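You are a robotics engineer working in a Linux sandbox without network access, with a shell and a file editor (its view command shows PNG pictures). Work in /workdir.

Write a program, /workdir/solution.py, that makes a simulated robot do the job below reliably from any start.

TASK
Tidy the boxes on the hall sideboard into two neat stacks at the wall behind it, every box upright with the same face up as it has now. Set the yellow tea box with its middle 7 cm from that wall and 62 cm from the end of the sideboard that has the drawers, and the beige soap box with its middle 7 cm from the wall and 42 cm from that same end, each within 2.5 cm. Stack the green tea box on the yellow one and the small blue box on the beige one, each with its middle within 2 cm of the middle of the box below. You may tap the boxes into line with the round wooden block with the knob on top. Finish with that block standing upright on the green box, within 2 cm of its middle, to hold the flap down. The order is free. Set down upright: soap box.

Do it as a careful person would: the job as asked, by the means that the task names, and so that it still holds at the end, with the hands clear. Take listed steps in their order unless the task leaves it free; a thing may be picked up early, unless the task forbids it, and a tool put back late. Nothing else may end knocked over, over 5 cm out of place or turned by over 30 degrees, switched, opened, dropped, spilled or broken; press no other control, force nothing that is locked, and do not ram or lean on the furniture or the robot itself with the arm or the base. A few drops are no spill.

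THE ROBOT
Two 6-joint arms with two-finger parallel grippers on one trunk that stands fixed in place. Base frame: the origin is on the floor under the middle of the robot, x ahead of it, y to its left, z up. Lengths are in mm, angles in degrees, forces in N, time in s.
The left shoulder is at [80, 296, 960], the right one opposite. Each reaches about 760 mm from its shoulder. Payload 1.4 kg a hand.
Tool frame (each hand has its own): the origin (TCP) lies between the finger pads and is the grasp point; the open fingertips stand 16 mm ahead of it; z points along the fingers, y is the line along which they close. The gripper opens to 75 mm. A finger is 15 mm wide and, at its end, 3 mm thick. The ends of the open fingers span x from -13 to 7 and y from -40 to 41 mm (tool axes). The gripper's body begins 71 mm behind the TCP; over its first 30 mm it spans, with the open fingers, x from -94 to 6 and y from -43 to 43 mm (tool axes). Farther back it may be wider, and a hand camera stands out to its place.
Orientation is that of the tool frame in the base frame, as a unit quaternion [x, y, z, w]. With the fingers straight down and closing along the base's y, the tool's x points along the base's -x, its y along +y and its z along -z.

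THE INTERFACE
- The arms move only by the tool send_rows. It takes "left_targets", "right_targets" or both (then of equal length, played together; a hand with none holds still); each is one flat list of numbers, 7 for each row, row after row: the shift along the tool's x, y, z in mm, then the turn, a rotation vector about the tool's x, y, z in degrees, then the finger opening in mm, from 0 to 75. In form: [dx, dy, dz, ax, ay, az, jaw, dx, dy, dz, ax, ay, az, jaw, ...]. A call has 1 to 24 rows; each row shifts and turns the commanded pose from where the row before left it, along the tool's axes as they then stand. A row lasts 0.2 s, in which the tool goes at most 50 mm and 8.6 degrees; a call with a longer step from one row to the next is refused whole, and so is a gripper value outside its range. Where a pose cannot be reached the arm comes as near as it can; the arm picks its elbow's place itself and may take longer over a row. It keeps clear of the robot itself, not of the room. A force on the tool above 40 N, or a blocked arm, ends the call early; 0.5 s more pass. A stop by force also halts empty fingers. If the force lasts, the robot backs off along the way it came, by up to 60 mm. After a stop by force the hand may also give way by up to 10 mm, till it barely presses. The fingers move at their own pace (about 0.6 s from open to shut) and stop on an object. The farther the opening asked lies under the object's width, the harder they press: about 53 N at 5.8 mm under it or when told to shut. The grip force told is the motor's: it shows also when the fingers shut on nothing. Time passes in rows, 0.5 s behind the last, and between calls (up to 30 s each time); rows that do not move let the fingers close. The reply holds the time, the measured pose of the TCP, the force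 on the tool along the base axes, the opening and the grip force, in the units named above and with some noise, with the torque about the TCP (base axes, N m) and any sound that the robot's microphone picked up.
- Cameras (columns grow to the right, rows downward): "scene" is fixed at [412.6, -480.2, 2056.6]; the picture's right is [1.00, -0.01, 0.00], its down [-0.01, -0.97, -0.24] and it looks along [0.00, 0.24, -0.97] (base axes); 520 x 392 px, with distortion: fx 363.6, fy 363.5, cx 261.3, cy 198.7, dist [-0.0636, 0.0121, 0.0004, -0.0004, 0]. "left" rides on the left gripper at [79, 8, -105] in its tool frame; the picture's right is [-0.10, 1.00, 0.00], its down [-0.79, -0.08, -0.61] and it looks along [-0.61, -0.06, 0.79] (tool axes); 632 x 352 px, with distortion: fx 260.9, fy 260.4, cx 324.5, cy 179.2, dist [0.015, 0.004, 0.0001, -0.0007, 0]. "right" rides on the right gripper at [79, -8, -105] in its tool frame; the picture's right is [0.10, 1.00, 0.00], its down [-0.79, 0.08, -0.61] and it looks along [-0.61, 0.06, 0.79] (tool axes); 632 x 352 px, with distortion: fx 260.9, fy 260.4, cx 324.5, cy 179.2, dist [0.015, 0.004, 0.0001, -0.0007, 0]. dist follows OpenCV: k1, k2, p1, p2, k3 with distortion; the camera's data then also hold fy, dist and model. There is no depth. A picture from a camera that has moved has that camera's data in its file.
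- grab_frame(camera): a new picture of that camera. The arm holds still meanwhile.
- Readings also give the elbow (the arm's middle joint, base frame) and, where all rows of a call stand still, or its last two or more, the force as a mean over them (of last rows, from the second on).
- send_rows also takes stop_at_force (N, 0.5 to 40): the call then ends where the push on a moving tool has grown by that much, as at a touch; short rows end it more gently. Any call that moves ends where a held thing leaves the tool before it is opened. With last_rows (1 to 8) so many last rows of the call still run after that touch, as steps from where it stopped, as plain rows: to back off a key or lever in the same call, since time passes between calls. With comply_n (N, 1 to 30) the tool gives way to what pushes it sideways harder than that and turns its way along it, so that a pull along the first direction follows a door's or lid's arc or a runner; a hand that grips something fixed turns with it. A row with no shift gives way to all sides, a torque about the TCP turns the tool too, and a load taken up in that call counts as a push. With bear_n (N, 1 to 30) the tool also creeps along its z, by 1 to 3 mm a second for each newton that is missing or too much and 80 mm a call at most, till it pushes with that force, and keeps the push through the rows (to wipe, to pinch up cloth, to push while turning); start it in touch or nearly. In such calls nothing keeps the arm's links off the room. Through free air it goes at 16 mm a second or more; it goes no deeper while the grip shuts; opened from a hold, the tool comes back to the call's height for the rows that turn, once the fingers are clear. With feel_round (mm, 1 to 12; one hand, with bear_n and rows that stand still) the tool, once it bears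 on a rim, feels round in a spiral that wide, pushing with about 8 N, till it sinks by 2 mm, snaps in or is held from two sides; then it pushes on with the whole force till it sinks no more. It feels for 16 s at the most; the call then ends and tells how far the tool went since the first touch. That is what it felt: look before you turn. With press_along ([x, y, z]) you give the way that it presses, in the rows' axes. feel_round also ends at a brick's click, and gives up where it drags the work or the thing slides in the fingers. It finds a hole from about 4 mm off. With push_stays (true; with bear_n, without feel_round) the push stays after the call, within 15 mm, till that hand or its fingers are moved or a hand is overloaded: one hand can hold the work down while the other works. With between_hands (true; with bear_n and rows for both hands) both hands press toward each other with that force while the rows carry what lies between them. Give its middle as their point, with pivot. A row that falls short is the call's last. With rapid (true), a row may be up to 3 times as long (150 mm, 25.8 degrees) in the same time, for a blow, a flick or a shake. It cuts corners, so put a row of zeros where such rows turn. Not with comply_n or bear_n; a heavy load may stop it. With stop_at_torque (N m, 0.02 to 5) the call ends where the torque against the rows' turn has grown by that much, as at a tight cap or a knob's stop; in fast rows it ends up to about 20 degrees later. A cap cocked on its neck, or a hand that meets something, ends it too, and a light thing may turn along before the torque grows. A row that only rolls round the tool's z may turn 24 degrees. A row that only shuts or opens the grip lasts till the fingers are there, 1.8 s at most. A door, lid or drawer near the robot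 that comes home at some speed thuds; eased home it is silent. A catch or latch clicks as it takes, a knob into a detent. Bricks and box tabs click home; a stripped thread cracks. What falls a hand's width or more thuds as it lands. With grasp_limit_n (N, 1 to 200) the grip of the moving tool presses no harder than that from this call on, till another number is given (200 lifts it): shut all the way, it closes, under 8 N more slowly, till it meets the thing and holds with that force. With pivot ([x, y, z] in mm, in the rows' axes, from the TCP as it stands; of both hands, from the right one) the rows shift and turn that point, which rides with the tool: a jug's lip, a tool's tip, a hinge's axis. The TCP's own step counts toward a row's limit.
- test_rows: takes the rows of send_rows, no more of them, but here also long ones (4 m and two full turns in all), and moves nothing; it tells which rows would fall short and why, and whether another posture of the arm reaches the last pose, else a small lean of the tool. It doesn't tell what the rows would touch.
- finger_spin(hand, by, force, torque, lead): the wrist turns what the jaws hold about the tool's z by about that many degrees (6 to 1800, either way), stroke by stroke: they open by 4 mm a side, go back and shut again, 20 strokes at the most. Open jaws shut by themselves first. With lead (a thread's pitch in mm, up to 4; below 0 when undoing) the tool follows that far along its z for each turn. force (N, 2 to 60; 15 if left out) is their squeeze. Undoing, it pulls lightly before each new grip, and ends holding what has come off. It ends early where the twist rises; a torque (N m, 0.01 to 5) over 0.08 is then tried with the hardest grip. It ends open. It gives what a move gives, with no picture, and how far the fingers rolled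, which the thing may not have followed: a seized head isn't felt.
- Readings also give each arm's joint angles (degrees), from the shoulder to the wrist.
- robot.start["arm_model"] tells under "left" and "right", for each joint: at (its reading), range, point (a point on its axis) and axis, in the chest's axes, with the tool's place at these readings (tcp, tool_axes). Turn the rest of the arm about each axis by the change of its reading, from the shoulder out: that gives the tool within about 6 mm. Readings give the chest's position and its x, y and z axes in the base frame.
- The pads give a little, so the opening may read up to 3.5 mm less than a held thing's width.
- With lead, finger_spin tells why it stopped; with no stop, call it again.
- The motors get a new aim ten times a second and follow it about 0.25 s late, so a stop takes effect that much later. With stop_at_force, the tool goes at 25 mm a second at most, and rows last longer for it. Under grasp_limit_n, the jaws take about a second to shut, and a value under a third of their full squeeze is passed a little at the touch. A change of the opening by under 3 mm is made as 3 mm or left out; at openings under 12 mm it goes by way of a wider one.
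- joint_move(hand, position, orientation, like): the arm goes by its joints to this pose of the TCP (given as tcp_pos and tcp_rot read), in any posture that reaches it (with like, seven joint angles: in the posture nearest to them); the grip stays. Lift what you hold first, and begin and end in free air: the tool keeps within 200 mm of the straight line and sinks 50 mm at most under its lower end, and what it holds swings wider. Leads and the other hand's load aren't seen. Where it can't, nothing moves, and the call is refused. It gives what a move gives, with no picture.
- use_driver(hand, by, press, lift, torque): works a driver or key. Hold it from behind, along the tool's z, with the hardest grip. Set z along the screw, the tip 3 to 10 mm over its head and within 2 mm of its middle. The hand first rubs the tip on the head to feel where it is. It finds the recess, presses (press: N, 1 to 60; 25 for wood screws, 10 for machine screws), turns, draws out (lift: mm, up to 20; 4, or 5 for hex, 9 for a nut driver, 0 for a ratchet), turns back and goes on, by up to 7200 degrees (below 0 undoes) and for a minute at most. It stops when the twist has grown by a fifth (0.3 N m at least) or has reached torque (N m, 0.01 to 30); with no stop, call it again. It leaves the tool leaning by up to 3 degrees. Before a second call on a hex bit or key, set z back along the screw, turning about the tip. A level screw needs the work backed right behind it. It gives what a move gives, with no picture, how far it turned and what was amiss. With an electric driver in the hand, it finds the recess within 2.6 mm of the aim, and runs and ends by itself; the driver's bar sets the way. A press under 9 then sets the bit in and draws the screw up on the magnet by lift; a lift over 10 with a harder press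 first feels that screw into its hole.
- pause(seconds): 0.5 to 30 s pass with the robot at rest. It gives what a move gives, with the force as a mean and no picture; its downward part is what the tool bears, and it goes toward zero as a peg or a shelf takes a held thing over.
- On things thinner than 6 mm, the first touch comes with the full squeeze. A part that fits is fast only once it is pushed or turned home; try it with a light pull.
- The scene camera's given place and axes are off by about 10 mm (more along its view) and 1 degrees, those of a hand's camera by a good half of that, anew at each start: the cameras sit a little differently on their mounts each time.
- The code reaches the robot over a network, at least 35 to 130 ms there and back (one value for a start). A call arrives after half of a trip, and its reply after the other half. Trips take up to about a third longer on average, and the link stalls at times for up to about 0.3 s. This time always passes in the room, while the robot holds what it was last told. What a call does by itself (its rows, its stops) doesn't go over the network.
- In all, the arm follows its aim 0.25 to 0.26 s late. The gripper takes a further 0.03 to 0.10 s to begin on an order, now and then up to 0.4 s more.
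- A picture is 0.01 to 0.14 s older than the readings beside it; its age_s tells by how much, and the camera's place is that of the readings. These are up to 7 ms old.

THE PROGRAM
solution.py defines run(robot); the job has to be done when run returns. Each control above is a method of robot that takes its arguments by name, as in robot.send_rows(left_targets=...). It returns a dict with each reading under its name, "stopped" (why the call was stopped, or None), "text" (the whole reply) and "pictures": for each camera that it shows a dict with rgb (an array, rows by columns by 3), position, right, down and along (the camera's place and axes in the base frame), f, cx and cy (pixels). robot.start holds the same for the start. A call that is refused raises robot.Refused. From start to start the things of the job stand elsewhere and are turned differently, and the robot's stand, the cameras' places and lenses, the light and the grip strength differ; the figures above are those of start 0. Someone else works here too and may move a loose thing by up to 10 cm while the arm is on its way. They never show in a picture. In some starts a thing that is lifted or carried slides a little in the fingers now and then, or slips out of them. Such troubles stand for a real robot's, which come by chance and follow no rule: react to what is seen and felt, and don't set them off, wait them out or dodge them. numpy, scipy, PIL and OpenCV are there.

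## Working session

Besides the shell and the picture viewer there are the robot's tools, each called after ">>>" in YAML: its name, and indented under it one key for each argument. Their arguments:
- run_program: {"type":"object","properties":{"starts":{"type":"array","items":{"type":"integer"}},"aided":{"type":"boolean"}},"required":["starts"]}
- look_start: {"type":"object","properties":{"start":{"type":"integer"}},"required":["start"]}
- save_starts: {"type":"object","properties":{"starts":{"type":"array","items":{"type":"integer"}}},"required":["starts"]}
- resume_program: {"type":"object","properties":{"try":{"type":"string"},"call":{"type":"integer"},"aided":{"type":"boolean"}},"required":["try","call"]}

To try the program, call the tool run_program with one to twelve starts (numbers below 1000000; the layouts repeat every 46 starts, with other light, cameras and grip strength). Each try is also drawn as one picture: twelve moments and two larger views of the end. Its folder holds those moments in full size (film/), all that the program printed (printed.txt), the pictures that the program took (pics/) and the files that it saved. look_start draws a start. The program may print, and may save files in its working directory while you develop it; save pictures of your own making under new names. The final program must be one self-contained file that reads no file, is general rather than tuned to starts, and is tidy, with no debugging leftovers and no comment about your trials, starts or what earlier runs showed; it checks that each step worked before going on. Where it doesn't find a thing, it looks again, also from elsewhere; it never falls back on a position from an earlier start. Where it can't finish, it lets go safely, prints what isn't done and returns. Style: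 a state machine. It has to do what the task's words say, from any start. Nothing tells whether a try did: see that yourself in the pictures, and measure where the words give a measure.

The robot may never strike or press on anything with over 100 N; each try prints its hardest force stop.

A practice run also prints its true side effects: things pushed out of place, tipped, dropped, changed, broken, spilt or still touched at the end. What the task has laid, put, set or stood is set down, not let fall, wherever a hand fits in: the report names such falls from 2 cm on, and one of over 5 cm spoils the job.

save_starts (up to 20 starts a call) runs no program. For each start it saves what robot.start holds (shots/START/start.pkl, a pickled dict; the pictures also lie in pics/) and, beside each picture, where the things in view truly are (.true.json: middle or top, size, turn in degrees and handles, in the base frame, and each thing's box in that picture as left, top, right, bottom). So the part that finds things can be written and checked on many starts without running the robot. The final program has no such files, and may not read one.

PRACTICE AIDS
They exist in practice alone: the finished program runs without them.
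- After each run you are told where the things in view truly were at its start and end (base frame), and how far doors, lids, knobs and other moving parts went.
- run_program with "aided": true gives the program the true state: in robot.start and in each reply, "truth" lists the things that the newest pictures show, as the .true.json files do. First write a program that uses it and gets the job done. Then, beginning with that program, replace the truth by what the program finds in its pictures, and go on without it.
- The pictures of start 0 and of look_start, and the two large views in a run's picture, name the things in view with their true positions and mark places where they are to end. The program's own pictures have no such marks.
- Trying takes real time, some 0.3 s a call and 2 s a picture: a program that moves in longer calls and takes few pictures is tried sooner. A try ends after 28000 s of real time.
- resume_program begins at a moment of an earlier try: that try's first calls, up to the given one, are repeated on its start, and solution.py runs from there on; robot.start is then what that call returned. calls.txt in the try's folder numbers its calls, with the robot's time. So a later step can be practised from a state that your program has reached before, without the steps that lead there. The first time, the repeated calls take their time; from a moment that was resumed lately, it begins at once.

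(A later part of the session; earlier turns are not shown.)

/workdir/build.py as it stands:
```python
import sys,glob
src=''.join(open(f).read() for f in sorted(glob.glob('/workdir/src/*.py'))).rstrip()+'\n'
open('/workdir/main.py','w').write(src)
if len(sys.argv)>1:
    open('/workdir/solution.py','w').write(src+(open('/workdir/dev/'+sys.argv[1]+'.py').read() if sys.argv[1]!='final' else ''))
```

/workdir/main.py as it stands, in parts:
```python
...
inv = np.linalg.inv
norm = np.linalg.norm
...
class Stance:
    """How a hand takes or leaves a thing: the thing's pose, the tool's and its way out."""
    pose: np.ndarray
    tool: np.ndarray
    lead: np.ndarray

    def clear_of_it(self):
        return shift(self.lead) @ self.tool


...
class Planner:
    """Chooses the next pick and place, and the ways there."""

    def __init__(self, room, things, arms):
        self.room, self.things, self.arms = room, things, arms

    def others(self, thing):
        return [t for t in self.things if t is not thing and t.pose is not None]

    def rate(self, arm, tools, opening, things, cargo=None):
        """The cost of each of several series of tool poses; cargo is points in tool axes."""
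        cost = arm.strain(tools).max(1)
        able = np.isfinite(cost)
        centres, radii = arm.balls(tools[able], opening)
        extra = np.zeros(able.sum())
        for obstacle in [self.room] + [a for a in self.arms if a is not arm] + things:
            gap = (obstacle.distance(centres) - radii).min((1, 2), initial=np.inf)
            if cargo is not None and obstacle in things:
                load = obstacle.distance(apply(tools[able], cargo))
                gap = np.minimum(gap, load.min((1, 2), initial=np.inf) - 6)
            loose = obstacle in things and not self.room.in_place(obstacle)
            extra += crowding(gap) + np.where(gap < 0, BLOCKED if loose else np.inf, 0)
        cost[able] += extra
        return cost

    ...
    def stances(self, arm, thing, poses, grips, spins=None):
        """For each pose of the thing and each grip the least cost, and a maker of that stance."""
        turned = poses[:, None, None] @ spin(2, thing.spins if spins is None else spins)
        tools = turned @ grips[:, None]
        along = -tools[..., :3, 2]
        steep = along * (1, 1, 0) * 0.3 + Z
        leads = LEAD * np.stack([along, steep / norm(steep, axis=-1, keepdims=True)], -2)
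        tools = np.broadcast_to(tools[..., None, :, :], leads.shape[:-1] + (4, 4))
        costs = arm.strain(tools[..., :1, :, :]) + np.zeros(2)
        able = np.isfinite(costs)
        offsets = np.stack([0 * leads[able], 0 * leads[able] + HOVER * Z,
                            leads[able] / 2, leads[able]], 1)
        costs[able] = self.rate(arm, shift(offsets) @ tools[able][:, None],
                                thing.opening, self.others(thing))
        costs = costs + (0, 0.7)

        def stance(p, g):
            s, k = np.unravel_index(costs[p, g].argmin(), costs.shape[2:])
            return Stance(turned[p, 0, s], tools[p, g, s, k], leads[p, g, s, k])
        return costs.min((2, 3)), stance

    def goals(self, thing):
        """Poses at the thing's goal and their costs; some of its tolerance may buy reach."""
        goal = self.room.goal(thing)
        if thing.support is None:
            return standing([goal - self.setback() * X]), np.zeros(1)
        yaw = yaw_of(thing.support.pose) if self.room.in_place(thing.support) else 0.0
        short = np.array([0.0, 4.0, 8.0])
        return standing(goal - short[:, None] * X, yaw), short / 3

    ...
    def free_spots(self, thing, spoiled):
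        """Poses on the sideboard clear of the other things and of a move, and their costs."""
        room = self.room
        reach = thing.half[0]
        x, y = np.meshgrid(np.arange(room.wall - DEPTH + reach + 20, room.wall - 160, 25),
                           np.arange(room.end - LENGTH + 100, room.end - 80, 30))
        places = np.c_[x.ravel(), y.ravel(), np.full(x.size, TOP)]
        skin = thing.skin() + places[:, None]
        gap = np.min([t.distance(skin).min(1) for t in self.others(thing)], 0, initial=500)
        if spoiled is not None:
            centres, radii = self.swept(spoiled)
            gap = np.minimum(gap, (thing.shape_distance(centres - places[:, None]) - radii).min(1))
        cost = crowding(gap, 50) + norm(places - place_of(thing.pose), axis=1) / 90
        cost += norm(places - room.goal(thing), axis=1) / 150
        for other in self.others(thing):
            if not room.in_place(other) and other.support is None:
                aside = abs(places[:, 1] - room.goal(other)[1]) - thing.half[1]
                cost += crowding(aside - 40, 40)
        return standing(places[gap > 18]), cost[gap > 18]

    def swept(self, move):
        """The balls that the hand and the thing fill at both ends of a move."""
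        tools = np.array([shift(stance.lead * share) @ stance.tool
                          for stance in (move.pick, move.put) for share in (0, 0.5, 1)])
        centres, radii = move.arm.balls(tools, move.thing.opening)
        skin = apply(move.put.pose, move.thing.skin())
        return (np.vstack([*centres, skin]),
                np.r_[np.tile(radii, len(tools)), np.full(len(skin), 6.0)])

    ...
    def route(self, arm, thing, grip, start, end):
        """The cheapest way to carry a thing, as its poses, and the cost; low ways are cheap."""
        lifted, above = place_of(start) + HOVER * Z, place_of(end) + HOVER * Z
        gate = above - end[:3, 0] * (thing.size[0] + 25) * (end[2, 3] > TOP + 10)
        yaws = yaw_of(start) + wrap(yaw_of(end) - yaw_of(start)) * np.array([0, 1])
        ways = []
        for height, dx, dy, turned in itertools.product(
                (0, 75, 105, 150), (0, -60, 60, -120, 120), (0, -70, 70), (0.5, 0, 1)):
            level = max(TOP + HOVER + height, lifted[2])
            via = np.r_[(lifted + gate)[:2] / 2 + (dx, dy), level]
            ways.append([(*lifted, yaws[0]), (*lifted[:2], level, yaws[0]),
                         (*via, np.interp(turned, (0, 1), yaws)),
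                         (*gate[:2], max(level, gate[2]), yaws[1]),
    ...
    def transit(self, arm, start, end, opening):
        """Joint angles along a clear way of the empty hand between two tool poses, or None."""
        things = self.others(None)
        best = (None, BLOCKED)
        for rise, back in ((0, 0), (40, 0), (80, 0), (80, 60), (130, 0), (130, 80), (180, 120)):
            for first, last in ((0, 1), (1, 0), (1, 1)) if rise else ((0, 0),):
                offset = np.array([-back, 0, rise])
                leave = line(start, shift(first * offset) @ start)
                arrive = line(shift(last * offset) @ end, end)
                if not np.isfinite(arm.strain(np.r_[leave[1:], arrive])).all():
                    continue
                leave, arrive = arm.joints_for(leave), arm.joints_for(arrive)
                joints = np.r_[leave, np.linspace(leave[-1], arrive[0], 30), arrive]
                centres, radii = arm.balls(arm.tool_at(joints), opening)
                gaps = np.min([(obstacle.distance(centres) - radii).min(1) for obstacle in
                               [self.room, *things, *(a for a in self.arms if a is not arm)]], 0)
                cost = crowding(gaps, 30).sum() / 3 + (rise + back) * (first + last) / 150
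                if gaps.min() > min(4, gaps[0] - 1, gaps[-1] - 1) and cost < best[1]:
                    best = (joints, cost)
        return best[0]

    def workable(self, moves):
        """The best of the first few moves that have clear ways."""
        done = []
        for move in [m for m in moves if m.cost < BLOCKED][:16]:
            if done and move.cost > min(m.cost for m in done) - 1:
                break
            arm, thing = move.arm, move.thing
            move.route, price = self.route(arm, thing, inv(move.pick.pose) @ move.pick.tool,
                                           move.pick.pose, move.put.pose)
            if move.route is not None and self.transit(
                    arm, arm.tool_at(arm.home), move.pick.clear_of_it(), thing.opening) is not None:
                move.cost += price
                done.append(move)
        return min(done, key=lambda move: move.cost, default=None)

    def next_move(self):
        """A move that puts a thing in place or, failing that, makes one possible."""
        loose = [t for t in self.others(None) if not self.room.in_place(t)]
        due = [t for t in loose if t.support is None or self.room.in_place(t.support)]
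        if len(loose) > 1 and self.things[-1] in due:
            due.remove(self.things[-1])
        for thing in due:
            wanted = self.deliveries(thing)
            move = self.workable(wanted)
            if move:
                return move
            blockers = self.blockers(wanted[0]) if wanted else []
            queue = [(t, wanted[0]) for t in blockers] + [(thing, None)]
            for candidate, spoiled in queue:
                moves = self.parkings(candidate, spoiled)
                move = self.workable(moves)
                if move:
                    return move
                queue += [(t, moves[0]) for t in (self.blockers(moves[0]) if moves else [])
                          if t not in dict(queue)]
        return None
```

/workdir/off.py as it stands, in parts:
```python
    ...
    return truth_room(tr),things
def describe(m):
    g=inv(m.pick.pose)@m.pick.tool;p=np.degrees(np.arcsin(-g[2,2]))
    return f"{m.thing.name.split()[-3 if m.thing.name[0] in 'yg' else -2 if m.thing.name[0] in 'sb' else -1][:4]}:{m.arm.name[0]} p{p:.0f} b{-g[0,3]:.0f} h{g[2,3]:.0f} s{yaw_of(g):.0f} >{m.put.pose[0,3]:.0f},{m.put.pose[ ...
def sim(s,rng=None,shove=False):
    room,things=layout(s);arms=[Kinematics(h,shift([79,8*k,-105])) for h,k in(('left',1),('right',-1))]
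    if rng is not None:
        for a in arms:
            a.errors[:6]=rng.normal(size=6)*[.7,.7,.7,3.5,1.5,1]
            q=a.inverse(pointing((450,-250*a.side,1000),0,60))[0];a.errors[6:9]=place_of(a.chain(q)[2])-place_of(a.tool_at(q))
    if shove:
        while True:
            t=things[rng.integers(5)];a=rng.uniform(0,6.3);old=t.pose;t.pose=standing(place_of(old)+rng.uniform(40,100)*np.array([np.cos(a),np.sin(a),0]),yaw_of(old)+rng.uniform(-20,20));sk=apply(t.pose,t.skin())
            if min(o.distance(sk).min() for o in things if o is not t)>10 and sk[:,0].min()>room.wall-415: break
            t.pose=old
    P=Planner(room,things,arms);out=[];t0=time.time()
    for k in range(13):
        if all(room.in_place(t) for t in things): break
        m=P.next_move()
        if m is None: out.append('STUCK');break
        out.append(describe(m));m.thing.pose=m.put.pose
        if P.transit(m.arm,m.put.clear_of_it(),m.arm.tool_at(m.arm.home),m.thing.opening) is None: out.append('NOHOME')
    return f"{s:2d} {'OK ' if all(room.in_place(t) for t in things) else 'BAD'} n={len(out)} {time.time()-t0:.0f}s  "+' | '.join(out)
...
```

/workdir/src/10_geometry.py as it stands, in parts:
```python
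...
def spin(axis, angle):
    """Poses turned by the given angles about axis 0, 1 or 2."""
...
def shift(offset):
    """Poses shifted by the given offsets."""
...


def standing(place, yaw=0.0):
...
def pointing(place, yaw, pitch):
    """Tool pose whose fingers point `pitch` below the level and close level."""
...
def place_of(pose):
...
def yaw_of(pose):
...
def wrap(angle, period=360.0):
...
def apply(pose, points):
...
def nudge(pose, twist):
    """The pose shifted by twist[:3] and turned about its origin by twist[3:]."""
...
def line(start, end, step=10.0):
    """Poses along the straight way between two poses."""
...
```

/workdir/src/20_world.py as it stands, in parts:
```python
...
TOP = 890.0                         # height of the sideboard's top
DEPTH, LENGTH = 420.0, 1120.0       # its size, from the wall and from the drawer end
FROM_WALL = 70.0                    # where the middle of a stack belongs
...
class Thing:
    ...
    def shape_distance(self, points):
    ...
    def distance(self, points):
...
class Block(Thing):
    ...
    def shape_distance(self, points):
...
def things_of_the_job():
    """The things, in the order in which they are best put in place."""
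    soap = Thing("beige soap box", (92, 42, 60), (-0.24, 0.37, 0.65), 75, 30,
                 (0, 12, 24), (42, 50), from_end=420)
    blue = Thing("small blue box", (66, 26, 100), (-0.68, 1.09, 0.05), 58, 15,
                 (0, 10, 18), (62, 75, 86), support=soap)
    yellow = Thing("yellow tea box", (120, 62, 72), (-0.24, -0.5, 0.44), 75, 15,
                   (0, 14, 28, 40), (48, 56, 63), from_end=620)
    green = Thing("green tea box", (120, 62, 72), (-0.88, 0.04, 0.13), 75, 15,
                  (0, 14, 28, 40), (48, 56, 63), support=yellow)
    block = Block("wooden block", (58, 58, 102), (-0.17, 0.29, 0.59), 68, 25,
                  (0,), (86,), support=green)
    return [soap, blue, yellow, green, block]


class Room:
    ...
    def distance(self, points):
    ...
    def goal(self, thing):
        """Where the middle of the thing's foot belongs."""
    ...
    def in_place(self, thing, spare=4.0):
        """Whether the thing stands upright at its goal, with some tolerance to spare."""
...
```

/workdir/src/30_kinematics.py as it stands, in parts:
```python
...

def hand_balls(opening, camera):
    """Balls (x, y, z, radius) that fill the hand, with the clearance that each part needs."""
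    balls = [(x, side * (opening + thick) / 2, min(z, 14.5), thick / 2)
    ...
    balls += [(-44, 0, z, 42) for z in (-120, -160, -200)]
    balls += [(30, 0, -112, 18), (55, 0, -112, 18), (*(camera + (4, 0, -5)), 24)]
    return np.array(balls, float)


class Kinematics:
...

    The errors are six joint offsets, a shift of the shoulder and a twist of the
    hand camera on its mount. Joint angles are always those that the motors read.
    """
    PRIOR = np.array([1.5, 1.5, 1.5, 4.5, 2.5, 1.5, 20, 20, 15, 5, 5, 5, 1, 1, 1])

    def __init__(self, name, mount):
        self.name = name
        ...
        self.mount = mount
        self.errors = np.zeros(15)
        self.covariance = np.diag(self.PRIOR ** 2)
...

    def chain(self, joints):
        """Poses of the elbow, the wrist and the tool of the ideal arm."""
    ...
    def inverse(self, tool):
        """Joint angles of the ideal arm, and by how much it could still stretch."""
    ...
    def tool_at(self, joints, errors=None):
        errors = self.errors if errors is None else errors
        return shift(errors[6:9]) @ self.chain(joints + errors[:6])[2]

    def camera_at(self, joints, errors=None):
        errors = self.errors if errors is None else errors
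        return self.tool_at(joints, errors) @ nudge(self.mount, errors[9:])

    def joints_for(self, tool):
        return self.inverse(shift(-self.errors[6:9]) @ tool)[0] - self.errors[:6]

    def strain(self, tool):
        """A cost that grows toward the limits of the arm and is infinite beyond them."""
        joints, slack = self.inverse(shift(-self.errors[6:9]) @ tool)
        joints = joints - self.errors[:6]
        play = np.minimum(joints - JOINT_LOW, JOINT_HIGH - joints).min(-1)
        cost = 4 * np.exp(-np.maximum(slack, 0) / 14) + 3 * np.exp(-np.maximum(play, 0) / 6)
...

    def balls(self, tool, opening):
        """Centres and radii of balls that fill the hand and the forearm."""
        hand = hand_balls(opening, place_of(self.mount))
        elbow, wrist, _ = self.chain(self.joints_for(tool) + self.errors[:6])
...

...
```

```bash
cd /workdir && python - <<'E'
import re
p='src/30_kinematics.py';s=open(p).read()
s=s.replace('''    The errors are six joint offsets, a shift of the shoulder and a twist of the
    hand camera on its mount. Joint angles are always those that the motors read.
    """
    PRIOR = np.array([1.5, 1.5, 1.5, 4.5, 2.5, 1.5, 20, 20, 15, 5, 5, 5, 1, 1, 1])
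''','''    The errors are six joint offsets, a shift of the shoulder, a shift of the hand
    and a twist of its camera. Joint angles are always those that the motors read.
    """
    PRIOR = np.array([1.5, 1.5, 1.5, 4.5, 2.5, 1.5, 20, 20, 15, 6, 4, 8, 5, 5, 5, 1, 1, 1])
''')
s=s.replace("self.errors = np.zeros(15)","self.errors = np.zeros(len(self.PRIOR))")
s=s.replace("return shift(errors[6:9]) @ self.chain(joints + errors[:6])[2]","return shift(errors[6:9]) @ self.chain(joints + errors[:6])[2] @ shift(errors[9:12])")
s=s.replace("nudge(self.mount, errors[9:])","nudge(self.mount, errors[12:])")
s=s.replace('''    def joints_for(self, tool):
        return self.inverse(shift(-self.errors[6:9]) @ tool)[0] - self.errors[:6]
''','''    def solve(self, tool):
        """Joint angles that truly bring the tool to a pose, and the stretch left."""
        joints, slack = self.inverse(shift(-self.errors[6:9]) @ tool @ shift(-self.errors[9:12]))
        return joints - self.errors[:6], slack

    def joints_for(self, tool):
        return self.solve(tool)[0]
''')
s=s.replace('''        joints, slack = self.inverse(shift(-self.errors[6:9]) @ tool)
        joints = joints - self.errors[:6]
''','''        joints, slack = self.solve(tool)
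''')
open(p,'w').write(s)
p='src/20_world.py';s=open(p).read()
s=s.replace("(0, 12, 24), (42, 50)","(0, 10, 20, 28), (42, 48, 53)")
open(p,'w').write(s)
E
cat > src/40_planner.py <<'E'

# -------------------------------------------------------------------- planning

HOVER = 18.0        # a carried thing stays this high above what it passes
BLOCKED = 100.0     # cost of a loose thing in the way


def crowding(gap, wanted=10.0):
    """A cost that grows as a gap falls short of the wanted one."""
    return 3 * (np.clip(wanted - gap, 0, wanted) / wanted) ** 2


@dataclass
class Grips:
    """Tool poses in a thing's axes, each with three straight ways out and a cost."""
    tools: np.ndarray
    leads: np.ndarray
    cost: np.ndarray

    def __getitem__(self, which):
        return Grips(self.tools[which], self.leads[which], self.cost[which])

    @classmethod
    def at(cls, thing, tools):
        back = -tools[:, :3, 2]
        level = np.cross(Z, tools[:, :3, 1])
        ways = np.stack([back, Z + 0.3 * level, 0.4 * Z + level], 1)
        ways /= norm(ways, axis=2, keepdims=True)
        lengths = np.arange(40.0, 141.0, 10.0)
        fingers = apply(tools, hand_balls(0.0)[:24, :3])
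        gaps = thing.shape_distance(fingers[:, None, None]
                                    + ways[:, :, None, None] * lengths[:, None, None]).min(3)
        leads = ways * lengths[np.minimum((gaps < 20).sum(2), len(lengths) - 1)][..., None]
        pad = apply(tools, np.array([[-3.0, 0, 6]]))[:, 0]
        bite = np.minimum(thing.size[2] - pad[:, 2], thing.half[0] + pad[:, 0])
        hand = hand_balls(thing.opening)
        gap = (thing.shape_distance(apply(tools, hand[:, :3])) - hand[:, 3]).min(1)
        grips = cls(tools, leads, np.where(gap > 1, crowding(gap, 6), np.inf))
        grips.cost += (np.exp((12 - bite) / 4) + thing.squeeze / 12 * (tools[:, 0, 3] / 35) ** 2
                       + (yaw_of(tools) / 10) ** 2 + crowding(grips.pitch(), 42))
        return grips

    @classmethod
    def of(cls, thing, skews=(0.0,)):
        """All sound grips; a skewed one turns the thing a little as it shuts."""
        pitches = np.r_[0:36:3, 36:91:6]
        pitch, back, height, skew = np.array(list(itertools.product(
            pitches, thing.backs, thing.heights, skews)), float).T
        grips = cls.at(thing, pointing(np.c_[-back, 0 * back, height], skew, pitch))
        return grips[np.isfinite(grips.cost)]

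    def pitch(self):
        return np.degrees(np.arcsin(np.clip(-self.tools[:, 2, 2], -1, 1))).round()

    def shortlist(self, cost, each):
        """Indices of the cheapest few grips of each pitch, the cheapest first."""
        order = np.argsort(cost)[:np.isfinite(cost).sum()]
        pitch = self.pitch()[order]
        return order[np.tril(pitch == pitch[:, None]).sum(1) <= each]


@dataclass
class Stance:
    """How a hand takes or leaves a thing: the thing's pose, the tool's and its way out."""
    pose: np.ndarray
    tool: np.ndarray
    lead: np.ndarray

    def outside(self):
        return shift(self.lead) @ self.tool


@dataclass
class Move:
    arm: Kinematics
    thing: Thing
    pick: Stance
    put: Stance
    cost: float


class Planner:
    """Chooses the next pick and place, and the ways there."""

    def __init__(self, room, things, arms):
        self.room, self.things, self.arms = room, things, arms

    def others(self, thing=None):
        return [t for t in self.things if t is not thing and t.pose is not None]

    def fixtures(self, arm):
        return [self.room] + [a for a in self.arms if a is not arm]

    def rate(self, arm, tools, opening, things, cargo=None):
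        """The cost of each of several series of tool poses; cargo is points in tool axes."""
        cost = arm.strain(tools).max(1)
        able = np.isfinite(cost)
        centres, radii = arm.balls(tools[able], opening)
        for obstacle in self.fixtures(arm) + things:
            gap = (obstacle.distance(centres) - radii).min((1, 2), initial=np.inf)
            if cargo is not None and obstacle in things:
                load = obstacle.distance(apply(tools[able], cargo))
                gap = np.minimum(gap, load.min((1, 2), initial=np.inf) - 6)
            loose = obstacle in things and not self.room.in_place(obstacle)
            cost[able] += crowding(gap) + np.where(gap < 0, BLOCKED if loose else np.inf, 0)
        return cost

    def stances(self, arm, thing, poses, grips, things):
        """For each pose of the thing and each grip the least cost, and a maker of that stance."""
        turned = poses[:, None] @ spin(2, thing.spins)
        tools = turned[:, None] @ grips.tools[:, None]
        leads = np.einsum("psij,gkj->pgski", turned[..., :3, :3], grips.leads)
        costs = arm.strain(tools)[..., None] + np.zeros(3)
        able = np.isfinite(costs)
        offsets = leads[able][:, None] * np.array([0, 0, 0.5, 1])[:, None]
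        offsets[:, 1] = HOVER * Z
        trials = shift(offsets) @ tools[np.nonzero(able)[:3]][:, None]
        costs[able] = self.rate(arm, trials, thing.opening, things)
        costs += (0, 0.7, 1.5)

        def stance(p, g):
            s, k = np.unravel_index(costs[p, g].argmin(), costs.shape[2:])
            return Stance(turned[p, s], tools[p, g, s], leads[p, g, s, k])
        return costs.min((2, 3)), stance

    def goals(self, thing):
        """Poses at the thing's goal and their costs; some of its tolerance may buy reach."""
        if thing.support is None:
            short, yaw = np.array([(4, 0), (8, 0), (12, 0), (16, 0), (12, 10), (12, -10),
                                   (16, 10), (16, -10), (16, 20), (16, -20)], float).T
            short = np.maximum(short, self.setback())
        else:
            short = np.array([0.0, 4.0, 8.0, 11.0])
            yaw = yaw_of(thing.support.pose) if self.room.in_place(thing.support) else 0.0
        cost = (short / 8) ** 2 + (0 if thing.support else abs(yaw) / 3)
        return standing(self.room.goal(thing) - short[:, None] * X, yaw), cost

    def setback(self):
        """How much farther from the wall the stacks must stand for the block to get on top."""
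        block = self.things[-1]
        knob = self.room.goal(block) + (block.heights[0] + HOVER) * Z
        for setback in (4.0, 8.0, 12.0):
            knob[0] = self.room.wall - FROM_WALL - setback
            tools = pointing(knob, np.array(block.spins), 12 if setback < 10 else 0)
            if any(np.isfinite(arm.strain(tools)).any() for arm in self.arms):
                return setback
        return 16.0

    def moves(self, thing, grips, targets, target_cost, each):
        """The cheapest moves of the thing to each of the targets, the cheapest first."""
        found = []
        for arm in self.arms:
            cost, pick = self.stances(arm, thing, thing.pose[None], grips, self.others(thing))
            cost = cost[0] + grips.cost
            chosen = grips.shortlist(cost, each)
            total, put = self.stances(arm, thing, targets, grips[chosen], self.others(thing))
            total += cost[chosen] + target_cost[:, None]
            found += [Move(arm, thing, pick(0, chosen[g]), put(p, g), total[p, g])
                      for p in range(len(targets))
                      for g in grips[chosen].shortlist(total[p], 1)[:3]]
        return sorted(found, key=lambda move: move.cost)

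    def deliveries(self, thing):
        return self.moves(thing, Grips.of(thing), *self.goals(thing), each=12)

    def parkings(self, thing, spoiled=None):
        """Moves to spots out of the way of a spoiled move, and handy for the thing's goal."""
        spots, cost = self.free_spots(thing, spoiled)
        grips = Grips.of(thing)
        goals, goal_cost = self.goals(thing)
        placed = [t for t in self.others(thing) if self.room.in_place(t)]
        onward = np.full(len(spots), 40.0 if spoiled else np.inf)
        for arm in self.arms:
            put = self.stances(arm, thing, goals, grips, placed)[0] + goal_cost[:, None]
            put = put.min(0) + grips.cost
            chosen = grips.shortlist(put, 1)[:5]
            pick = self.stances(arm, thing, spots, grips[chosen], self.others(thing))[0]
            onward = np.minimum(onward, (pick + put[chosen]).min(1, initial=np.inf))
        cost = cost + onward
        best = np.argsort(cost)[:50]
        return self.moves(thing, Grips.of(thing, thing.skews), spots[best], cost[best], each=2)

    def free_spots(self, thing, spoiled=None):
        """Poses on the sideboard clear of the other things and of a move, and their costs."""
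        room = self.room
        x, y = np.meshgrid(np.arange(room.wall - DEPTH + thing.half[0] + 20, room.wall - 150, 25),
                           np.arange(room.end - LENGTH + 100, room.end - 80, 30))
        places = np.c_[x.ravel(), y.ravel(), np.full(x.size, TOP)]
        skin = thing.skin() + places[:, None]
        gap = np.min([t.distance(skin).min(1) for t in self.others(thing)], 0, initial=500)
        if spoiled is not None:
            centres, radii = self.swept(spoiled)
            gap = np.minimum(gap, (thing.shape_distance(centres - places[:, None]) - radii).min(1))
        cost = (crowding(gap, 50) + norm(places - place_of(thing.pose), axis=1) / 90
                + norm(places - room.goal(thing), axis=1) / 150)
        for other in self.others(thing):
            if other.support is None and not room.in_place(other):
                aside = abs(places[:, 1] - room.goal(other)[1]) - thing.half[1]
                cost += crowding(aside - 40, 40)
        return standing(places[gap > 18]), cost[gap > 18]

    @staticmethod
    def swept(move):
        """The balls that the hand and the thing fill at both ends of a move."""
        tools = np.array([shift(stance.lead * share) @ stance.tool
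                          for stance in (move.pick, move.put) for share in (0, 0.5, 1)])
        centres, radii = move.arm.balls(tools, move.thing.opening)
        skin = apply(move.put.pose, move.thing.skin())
        return (np.vstack([*centres, skin]),
                np.r_[np.tile(radii, len(tools)), np.full(len(skin), 6.0)])

    def blockers(self, move):
        centres, radii = self.swept(move)
        return [t for t in self.others(move.thing) if not self.room.in_place(t)
                and (t.distance(centres) - radii).min() < 0]

    def route(self, arm, thing, grip, start, end):
        """The cheapest way to carry a thing, as its poses, and the cost; low ways are cheap.

        The way ends above the goal; the pose before that is short of the stack.
        """
        lifted, above = place_of(start), place_of(end) + HOVER * Z
        gate = above - end[:3, 0] * (thing.size[0] + 25) * (end[2, 3] > TOP + 10)
        yaws = yaw_of(start) + wrap(yaw_of(end) - yaw_of(start)) * np.array([0, 1])
        ways = []
        for height, dx, dy, turned in itertools.product(
                (0, 75, 105, 150), (0, -60, 60, -120, 120), (0, -70, 70), (0.5, 0, 1)):
            level = max(TOP + HOVER + height, lifted[2])
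            via = (lifted + gate)[:2] / 2 + (dx, dy)
            ways.append([(*lifted, yaws[0]), (*lifted[:2], level, yaws[0]),
                         (*via, level, np.interp(turned, (0, 1), yaws)),
                         (*gate[:2], max(level, gate[2]), yaws[1]),
                         (*gate, yaws[1]), (*above, yaws[1])])
        ways = np.array(ways)
        legs = norm(np.diff(ways[..., :3], axis=1), axis=2)
        drop = (ways[:, 1:, 2] + ways[:, :-1, 2]) / 2 - TOP
        prices = (legs * (1 + drop / 25)).sum(1) / 500
        best = (None, BLOCKED)
        for i in np.argsort(prices.round(3), kind="stable"):
            if prices[i] > best[1]:
                break
            points = np.vstack([np.linspace(a, b, int(norm((b - a) * (1, 1, 1, 2)) / 14) + 2)
                                for a, b in zip(ways[i], ways[i, 1:])])
            tools = standing(points[:, :3], points[:, 3]) @ grip
            cost = prices[i] + self.rate(arm, tools[None], thing.waist, self.others(thing),
                                         apply(inv(grip), thing.skin()))[0]
            if cost < best[1]:
                best = (standing(ways[i, :, :3], ways[i, :, 3]), cost)
        return best

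    def transit(self, arm, start, end, opening):
        """Joint angles along a clear way of the empty hand between two tool poses, or None."""
        obstacles = self.fixtures(arm) + self.others()
        best = (None, BLOCKED)
        for rise, back in ((0, 0), (40, 0), (20, 60), (80, 0), (80, 60), (130, 0), (130, 100)):
            for first, last in ((0, 1), (1, 0), (1, 1)) if rise else ((0, 0),):
                offset = np.array([-back, 0, rise])
                leave = line(start, shift(first * offset) @ start)
                arrive = line(shift(last * offset) @ end, end)
                if not np.isfinite(arm.strain(np.r_[leave[2:], arrive])).all():
                    continue
                leave, arrive = arm.joints_for(leave), arm.joints_for(arrive)
                joints = np.r_[leave, np.linspace(leave[-1], arrive[0], 30), arrive]
                centres, radii = arm.balls(arm.tool_at(joints), opening)
                gaps = np.min([(o.distance(centres) - radii).min(1) for o in obstacles], 0)
                cost = crowding(gaps, 30).sum() / 3 + (rise + back) * (first + last) / 150
                if gaps.min() > min(4, gaps[0] - 1, gaps[-1] - 1) and cost < best[1]:
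                    best = (joints, cost)
        return best[0]

    def workable(self, moves):
        """The best of the first few moves that have clear ways."""
        best = None
        for move in [m for m in moves if m.cost < BLOCKED][:16]:
            if best and move.cost > best.cost - 2:
                break
            arm, thing, pick = move.arm, move.thing, move.pick
            way, price = self.route(arm, thing, inv(pick.pose) @ pick.tool,
                                    shift(HOVER * Z) @ pick.pose, move.put.pose)
            move.cost += price
            if way is not None and (best is None or move.cost < best.cost) and self.transit(
                    arm, arm.tool_at(arm.home), pick.outside(), thing.opening) is not None:
                best = move
        return best

    def next_move(self):
        """A move that puts a thing in place or, failing that, makes one possible."""
        loose = [t for t in self.others() if not self.room.in_place(t)]
        for thing in loose:
            if thing.support and not self.room.in_place(thing.support):
                continue
            wanted = self.deliveries(thing)
            move = self.workable(wanted)
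            if move:
                return move
            queue = [(t, wanted[0]) for t in (self.blockers(wanted[0]) if wanted else [])]
            queue.append((thing, None))
            for candidate, spoiled in queue:
                moves = self.parkings(candidate, spoiled)
                move = self.workable(moves)
                if move:
                    return move
                queue += [(t, moves[0]) for t in (self.blockers(moves[0]) if moves else [])
                          if t not in dict(queue)]
        return None

E
python - <<'E'
p='/workdir/src/30_kinematics.py';s=open(p).read()
s=s.replace("def hand_balls(opening, camera):","def hand_balls(opening):")
s=s.replace("balls += [(30, 0, -112, 18), (55, 0, -112, 18), (*(camera + (4, 0, -5)), 24)]","balls += [(30, 0, -112, 18), (55, 0, -112, 18), (83, -8, -110, 23), (83, 8, -110, 23)]")
s=s.replace("hand_balls(opening, place_of(self.mount))","hand_balls(opening)")
open(p,'w').write(s)
p='/workdir/off.py';s=open(p).read()
s=s.replace("z{m.route[2][2,3]-TOP:.0f}","z{P.route(m.arm,m.thing,g,shift(HOVER*Z)@m.pick.pose,m.put.pose)[0][2][2,3]-TOP:.0f}").replace("def describe(m):","def describe(m,P):").replace("describe(m))","describe(m,P))").replace("clear_of_it","outside")
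s=s.replace(">{m.put.pose[0,3]:.0f},{m.put.pose[1,3]:.0f}",">{m.put.pose[0,3]:.0f},{m.put.pose[1,3]:.0f},{wrap(yaw_of(m.put.pose)):.0f}").replace("-0 ","0 ")
open(p,'w').write(s)
E
python build.py; export OMP_NUM_THREADS=1 OPENBLAS_NUM_THREADS=1; (timeout 550 python off.py $(seq 0 19) > /tmp/a.txt 2>&1 & timeout 550 python off.py $(seq 20 39) > /tmp/b.txt 2>&1; wait); cat /tmp/a.txt /tmp/b.txt | sed 's/-0 /0 /g; s/ s0 / /g; s/ z18//g; s/ b0 / /g' | cut -c1-420
```

```text
 0 OK  n=6 5s  soap:r p33 h42 s-12 >571,-10,0 c10 | soap:r p33 b28 h42 >676,-10,0 c6 | blue:r p18 b18 h75 >672,-10,0 c6 | yell:r p42 h48 >676,-210,0 c9 | gree:r p30 b14 h48 >676,-210,0 c3 | bloc:r p15 h86 >672,-210,15 c7
 1 OK  n=7 6s  soap:l p36 h42 s24 >596,270,0 c9 | soap:l p42 h42 >676,240,0 c2 | blue:l p42 h86 s-12 >458,360,0 c6 | blue:l p30 h62 >676,240,0 c2 | yell:l p33 b40 h48 >664,40,-20 z93 c22 | gree:l p27 b28 h48 >664,40,-20 c4 | bloc:l p12 h86 >660,40,-20 c8
 2 OK  n=5 5s  soap:r p30 b28 h48 >668,40,10 c15 | blue:r p18 b18 h75 >664,40,10 c6 | yell:r p54 b40 h63 >664,-160,10 c17 | gree:r p33 b14 h48 >664,-160,10 c3 | bloc:r p15 h86 >660,-160,10 c6
 3 OK  n=5 9s  soap:r p27 b10 h53 >668,40,10 c18 | blue:r p18 b18 h75 >664,40,10 c5 | yell:r p48 b40 h63 >668,-160,-10 c14 | gree:r p33 b14 h48 >664,-160,-10 c5 | bloc:r p15 h86 >660,-160,20 z93 c7
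 4 BAD n=13 29s  blue:r p18 b18 h75 >558,50,0 c9 | soap:l p42 h48 s12 >521,260,0 c8 | soap:l p33 h42 >676,140,0 c2 | blue:l p27 b10 h62 >676,140,0 c2 | yell:r p54 h48 >460,-190,0 c3 | yell:r p54 h48 >460,-190,0 c3 | yell:r p54 h48 >460,-190,0 c3 | yell:r p54 h48 >460,-190,0 c3 | yell:r p54 h48 >460,-190,0 c3 | yell:r p54 h48 >460,-190,0 c3 | yell:r p54 h48 >460,-190,0 c3 | yell:r p54 h48 >460,-190,0 c3 | yell:r p54 h
 5 OK  n=6 10s  soap:l p48 b10 h48 >672,240,0 c8 | blue:l p30 h75 s-12 >483,360,0 c5 | blue:l p30 h62 >672,240,0 c2 | yell:l p30 b14 h48 >668,40,-10 z93 c12 | gree:l p33 b28 h48 >664,40,-10 c7 | bloc:l p9 h86 >660,40,-25 z93 c7
 6 BAD n=13 26s  soap:l p60 b20 h53 s12 >571,200,0 c12 | soap:l p42 b10 h48 >672,140,0 c5 | blue:l p66 b10 h62 s12 >483,260,0 c7 | blue:l p27 b10 h62 >672,140,0 c2 | yell:r p54 h48 >485,-190,0 c3 | yell:r p54 h48 >485,-190,0 c3 | yell:r p54 h48 >485,-190,0 c3 | yell:r p54 h48 >485,-190,0 c3 | yell:r p54 h48 >485,-190,0 c3 | yell:r p54 h48 >485,-190,0 c3 | yell:r p54 h48 >485,-190,0 c3 | yell:r p54 h48 >485,-190,0 c3 
 7 BAD n=13 70s  soap:l p60 b10 h48 s12 >521,140,0 c12 | soap:l p33 h42 >676,140,0 c1 | blue:l p60 b10 h62 s12 >483,260,0 c7 | blue:l p27 b10 h62 >676,140,0 c2 | yell:r p30 b14 h48 >676,-60,0 c2 | gree:l p42 h48 >460,50,0 c4 | gree:l p48 h48 >460,50,0 c4 | gree:l p48 h48 >460,50,0 c4 | gree:l p48 h48 >460,50,0 c4 | gree:l p48 h48 >460,50,0 c4 | gree:l p48 h48 >460,50,0 c4 | gree:l p48 h48 >460,50,0 c4 | gree:l p48 h4
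 8 BAD n=13 26s  blue:l p30 h75 s12 >408,230,0 c8 | soap:l p33 h42 s12 >596,170,0 c8 | soap:l p33 h42 >676,140,0 c1 | blue:l p27 b10 h62 >676,140,0 c3 | yell:r p54 h48 >485,-190,0 c3 | yell:r p54 h48 >485,-190,0 c3 | yell:r p54 h48 >485,-190,0 c3 | yell:r p54 h48 >485,-190,0 c3 | yell:r p54 h48 >485,-190,0 c3 | yell:r p54 h48 >485,-190,0 c3 | yell:r p54 h48 >485,-190,0 c3 | yell:r p54 h48 >485,-190,0 c3 | yell:r p54 
 9 BAD n=13 28s  blue:l p30 h75 s12 >583,260,0 c7 | soap:l p36 b28 h48 >676,140,0 c5 | blue:l p27 b10 h62 >676,140,0 c3 | yell:r p54 h48 >485,-190,0 c3 | yell:r p54 h48 >485,-190,0 c3 | yell:r p54 h48 >485,-190,0 c3 | yell:r p54 h48 >485,-190,0 c3 | yell:r p54 h48 >485,-190,0 c3 | yell:r p54 h48 >485,-190,0 c3 | yell:r p54 h48 >485,-190,0 c3 | yell:r p54 h48 >485,-190,0 c3 | yell:r p54 h48 >485,-190,0 c3 | yell:r p54
10 BAD n=13 30s  blue:l p48 h62 s12 >558,270,0 c7 | soap:l p33 h42 >676,90,0 c4 | blue:l p24 b10 h62 >676,90,0 c3 | yell:r p54 h48 >460,-270,0 c3 | yell:r p54 h48 >460,-270,0 c3 | yell:r p54 h48 >460,-270,0 c3 | yell:r p54 h48 >460,-270,0 c3 | yell:r p54 h48 >460,-270,0 c3 | yell:r p54 h48 >460,-270,0 c3 | yell:r p54 h48 >460,-270,0 c3 | yell:r p54 h48 >460,-270,0 c3 | yell:r p54 h48 >460,-270,0 c3 | yell:r p54 h48 >
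11 OK  n=8 9s  soap:l p30 h48 s12 >596,170,0 c8 | soap:l p33 h42 >676,140,0 c1 | blue:l p60 b10 h62 s12 >483,260,0 c7 | blue:l p27 b10 h62 >676,140,0 c2 | gree:r p42 h48 >410,50,0 c6 | yell:r p27 h56 >676,-60,0 c3 | gree:r p21 b14 h48 >676,-60,0 c5 | bloc:r p12 h86 >672,-60,15 z123 c9
12 OK  n=7 9s  blue:l p42 h62 s12 >408,130,0 c7 | soap:l p36 h42 s12 >596,70,0 c7 | soap:l p33 b20 h42 >676,40,0 c3 | blue:l p18 b10 h62 >676,40,0 c4 | yell:r p54 b40 h63 >664,-160,10 c16 | gree:r p33 b14 h48 >664,-160,10 c3 | bloc:r p15 h86 >660,-160,10 c7
13 OK  n=6 6s  blue:l p42 h62 s12 >433,340,0 c9 | soap:l p33 b20 h42 >676,40,0 c4 | blue:l p18 b10 h62 >676,40,0 c4 | yell:r p54 b40 h63 >664,-160,10 c18 | gree:r p30 h48 >664,-160,10 c3 | bloc:r p15 h86 >660,-160,10 c6
14 OK  n=8 8s  soap:l p33 h42 s12 >571,140,0 c6 | soap:l p33 h42 >676,140,0 c1 | blue:l p60 b10 h62 s12 >483,260,0 c7 | blue:l p27 b10 h62 >676,140,0 c2 | gree:r p54 h63 >410,50,0 c11 | yell:r p33 b14 h48 >676,-60,0 c3 | gree:r p21 b14 h48 >676,-60,0 c5 | bloc:r p12 h86 >672,-60,15 z93 c9
15 BAD n=13 29s  soap:l p33 h42 s12 >596,80,0 c7 | soap:l p36 h42 >676,140,0 c2 | blue:l p66 b10 h62 s12 >483,260,0 c8 | blue:l p27 b10 h62 >676,140,0 c2 | yell:r p66 h56 >485,-190,0 c4 | yell:r p54 h48 >485,-190,0 c3 | yell:r p54 h48 >485,-190,0 c3 | yell:r p54 h48 >485,-190,0 c3 | yell:r p54 h48 >485,-190,0 c3 | yell:r p54 h48 >485,-190,0 c3 | yell:r p54 h48 >485,-190,0 c3 | yell:r p54 h48 >485,-190,0 c3 | yell:r p
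16 BAD n=13 29s  soap:l p33 h42 s12 >596,110,0 c5 | soap:l p33 h42 >676,140,0 c1 | blue:l p60 b10 h62 s12 >483,260,0 c7 | blue:l p27 b10 h62 >676,140,0 c2 | yell:r p54 h48 >460,-220,0 c3 | yell:r p54 h48 >460,-220,0 c3 | yell:r p54 h48 >460,-220,0 c3 | yell:r p54 h48 >460,-220,0 c3 | yell:r p54 h48 >460,-220,0 c3 | yell:r p54 h48 >460,-220,0 c3 | yell:r p54 h48 >460,-220,0 c3 | yell:r p54 h48 >460,-220,0 c3 | yell:r 
17 OK  n=7 8s  blue:r p27 h62 >408,130,0 c7 | soap:l p36 h42 s12 >596,70,0 c6 | soap:l p33 b20 h42 >676,40,0 c3 | blue:l p18 b10 h62 >676,40,0 c4 | yell:r p54 b40 h63 >664,-160,10 c16 | gree:r p30 b14 h48 >664,-160,10 c3 | bloc:r p15 h86 >660,-160,10 c6
18 OK  n=7 7s  soap:l p54 h42 s12 >571,210,0 c5 | soap:l p36 h42 >676,240,0 c1 | blue:l p42 b10 h62 s-12 >458,360,0 c5 | blue:l p30 h62 >676,240,0 c2 | yell:r p30 b40 h48 >664,40,20 c16 | gree:r p21 b28 h48 >664,40,20 c5 | bloc:l p9 h86 >660,40,-25 c7
19 OK  n=6 9s  soap:l p30 b10 h48 >676,40,0 c7 | bloc:r p42 h86 >579,-50,30 c6 | blue:r p12 b18 h86 >672,40,0 c9 | yell:r p54 b40 h63 >664,-160,10 c16 | gree:r p30 b14 h48 >664,-160,10 c3 | bloc:r p15 h86 >664,-160,10 z168 c7
20 OK  n=7 5s  soap:l p33 h42 s12 >596,170,0 c7 | soap:l p33 h42 >676,140,0 c1 | blue:l p60 b10 h62 s12 >483,260,0 c7 | blue:l p27 b10 h62 >676,140,0 c2 | yell:r p33 b14 h48 >664,-60,20 c13 | gree:r p27 b14 h56 >664,-60,20 c3 | bloc:r p9 h86 >660,-60,20 c8
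21 OK  n=7 6s  soap:l p33 h42 s12 >546,140,0 c10 | soap:l p33 h42 >676,140,0 c1 | blue:l p30 h75 s12 >508,230,0 c7 | blue:l p27 b10 h62 >676,140,0 c2 | yell:r p36 b28 h48 >664,-60,20 c14 | gree:r p30 b14 h48 >664,-60,20 c3 | bloc:r p12 h86 >660,-60,20 c8
22 OK  n=7 7s  soap:l p36 h42 s24 >596,240,0 c8 | soap:l p36 h42 >676,240,0 c1 | blue:l p42 h86 s-12 >458,330,0 c6 | blue:l p30 h62 >676,240,0 c2 | yell:r p27 b14 h56 >664,40,20 c14 | gree:r p21 h63 >656,40,20 c13 | bloc:l p12 h86 >652,40,-25 c7
23 OK  n=8 16s  blue:l p36 h86 s12 >383,230,0 c8 | soap:l p36 h42 s12 >571,170,0 c7 | soap:l p33 h42 >676,140,0 c1 | blue:l p27 h62 >676,140,0 c3 | yell:r p27 b14 h56 >664,-60,-10 z93 c15 | bloc:r p54 h86 >379,50,45 c7 | gree:r p24 b40 h48 >664,-60,-10 c5 | bloc:r p9 h86 >660,-60,20 c8
24 BAD n=13 63s  blue:r p24 h75 >458,-50,0 c10 | soap:l p30 b28 h48 >718,40,-10 c13 | blue:l p12 b10 h62 >718,40,-10 c5 | yell:r p24 h63 >714,-160,-20 c27 | gree:r p54 h48 >485,-170,0 c4 | gree:r p54 h48 >485,-170,0 c4 | gree:r p54 h48 >485,-170,0 c4 | gree:r p54 h48 >485,-170,0 c4 | gree:r p54 h48 >485,-170,0 c4 | gree:r p54 h48 >485,-170,0 c4 | gree:r p54 h48 >485,-170,0 c4 | gree:r p54 h48 >485,-170,0 c4 | gree:r 
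25 OK  n=6 6s  soap:l p33 h42 >664,140,-20 z123 c19 | blue:l p60 h62 s12 >458,260,0 c6 | blue:l p30 b10 h62 >664,140,-20 c2 | yell:r p30 b14 h48 >676,-60,0 c3 | gree:r p24 b28 h48 >676,-60,0 c4 | bloc:r p12 h86 >668,-60,15 c9
26 BAD n=13 31s  soap:l p33 h42 >676,140,0 c2 | blue:l p30 h75 s12 >458,230,0 c5 | blue:l p27 b10 h62 >676,140,0 c2 | yell:r p54 h48 >460,-220,0 c3 | yell:r p54 h48 >460,-220,0 c3 | yell:r p54 h48 >460,-220,0 c3 | yell:r p54 h48 >460,-220,0 c3 | yell:r p54 h48 >460,-220,0 c3 | yell:r p54 h48 >460,-220,0 c3 | yell:r p54 h48 >460,-220,0 c3 | yell:r p54 h48 >460,-220,0 c3 | yell:r p54 h48 >460,-220,0 c3 | yell:r p54 h48
27 OK  n=6 6s  soap:l p33 h42 s12 >596,40,0 c8 | soap:l p33 b10 h42 >676,40,0 c4 | blue:l p21 b10 h75 >676,40,0 c6 | yell:r p54 b40 h63 >664,-160,10 c16 | gree:r p30 b14 h48 >664,-160,10 c3 | bloc:r p15 h86 >660,-160,10 z93 c6
28 OK  n=5 4s  soap:l p33 b28 h42 >676,40,0 c6 | blue:l p18 h75 >676,40,0 c7 | yell:r p54 b40 h63 >664,-160,10 c16 | gree:r p30 b14 h48 >664,-160,10 c3 | bloc:r p15 h86 >660,-160,10 c7
29 OK  n=8 13s  soap:l p42 h48 s12 >546,140,0 c7 | soap:l p33 h42 >676,140,0 c1 | blue:l p60 h62 s12 >458,260,0 c6 | blue:l p27 b10 h62 >676,140,0 c3 | gree:l p42 h48 >435,110,0 c7 | yell:r p30 b14 h48 >676,-60,0 c2 | gree:r p21 b14 h48 >676,-60,0 c7 | bloc:r p12 h86 >672,-60,15 z93 c9
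30 OK  n=7 6s  soap:l p42 h42 s12 >571,180,0 c7 | soap:l p36 h42 >676,240,0 c1 | blue:l p60 h75 s-12 >458,360,0 c6 | blue:l p27 h62 >676,240,0 c2 | yell:l p33 b40 h56 >664,40,-20 z93 c19 | gree:l p27 b14 h48 >664,40,-20 c3 | bloc:l p9 h86 >660,40,-20 c8
31 OK  n=7 5s  soap:l p33 h48 s12 >596,170,0 c7 | soap:l p33 h42 >676,140,0 c1 | blue:l p66 b10 h62 s12 >483,260,0 c8 | blue:l p27 b10 h62 >676,140,0 c2 | yell:r p33 b14 h48 >664,-60,20 c12 | gree:r p30 b14 h48 >664,-60,20 c3 | bloc:r p9 h86 >660,-60,20 c8
32 OK  n=7 10s  soap:l p33 b10 h42 >714,190,0 c7 | blue:l p33 b10 h62 s24 >533,280,0 c9 | blue:l p21 b10 h75 >714,190,0 c3 | yell:r p33 b40 h48 >714,-10,20 c23 | gree:r p24 b40 h56 >710,-10,20 c7 | bloc:l p36 h86 >454,70,-15 c10 | bloc:r p0 h86 >702,-10,20 c11
33 OK  n=6 5s  blue:l p36 h62 s12 >408,160,0 c7 | soap:l p33 b20 h42 >676,40,0 c4 | blue:l p18 b10 h62 >676,40,0 c4 | yell:r p36 b28 h48 >664,-160,20 c14 | gree:r p30 h56 >664,-160,20 c3 | bloc:r p15 h86 >660,-160,20 c7
34 OK  n=5 5s  soap:l p33 b20 h42 >664,40,-20 z93 c20 | blue:l p27 h86 >660,40,-20 c8 | yell:r p36 b40 h48 >664,-160,20 c15 | gree:r p30 b14 h48 >664,-160,20 c3 | bloc:r p15 h86 >660,-160,20 c7
35 OK  n=5 4s  soap:l p30 b20 h48 >672,-10,0 c10 | blue:r p18 b18 h75 >672,-10,0 c5 | yell:r p54 b40 h63 >668,-210,0 c10 | gree:r p42 b28 h63 >664,-210,0 z93 c8 | bloc:r p18 h86 >660,-210,15 c6
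36 OK  n=6 6s  blue:l p30 h75 s12 >558,300,0 c7 | soap:l p33 h42 >664,90,-20 c13 | blue:l p27 b10 h62 >664,90,-20 c2 | yell:r p33 b14 h48 >676,-110,0 c5 | gree:r p24 b28 h48 >676,-110,0 c4 | bloc:r p15 h86 >672,-110,15 c8
37 OK  n=7 10s  blue:l p30 h75 s12 >433,230,0 c7 | soap:l p33 h48 s12 >596,170,0 c10 | soap:l p33 h42 >676,140,0 c1 | blue:l p27 b10 h62 >676,140,0 c3 | yell:r p27 b28 h56 >668,-60,-10 z93 c13 | gree:r p24 b40 h48 >668,-60,-10 c5 | bloc:r p9 h86 >664,-60,20 c8
38 OK  n=5 5s  soap:l p42 h42 >626,90,0 c4 | blue:r p12 b18 h86 >622,90,0 c9 | yell:r p54 b40 h63 >626,-110,0 c6 | gree:r p33 h48 >626,-110,0 c3 | bloc:r p21 h86 >622,-110,15 z93 c6
39 OK  n=6 8s  soap:r p30 b10 h48 s-12 >546,40,0 c11 | soap:l p33 b20 h42 >676,40,0 c4 | blue:r p12 b18 h86 >672,40,0 c9 | yell:r p48 b40 h56 >664,-160,-10 c14 | gree:r p27 b14 h48 >664,-160,-10 c3 | bloc:r p15 h86 >660,-160,20 z93 c7
```

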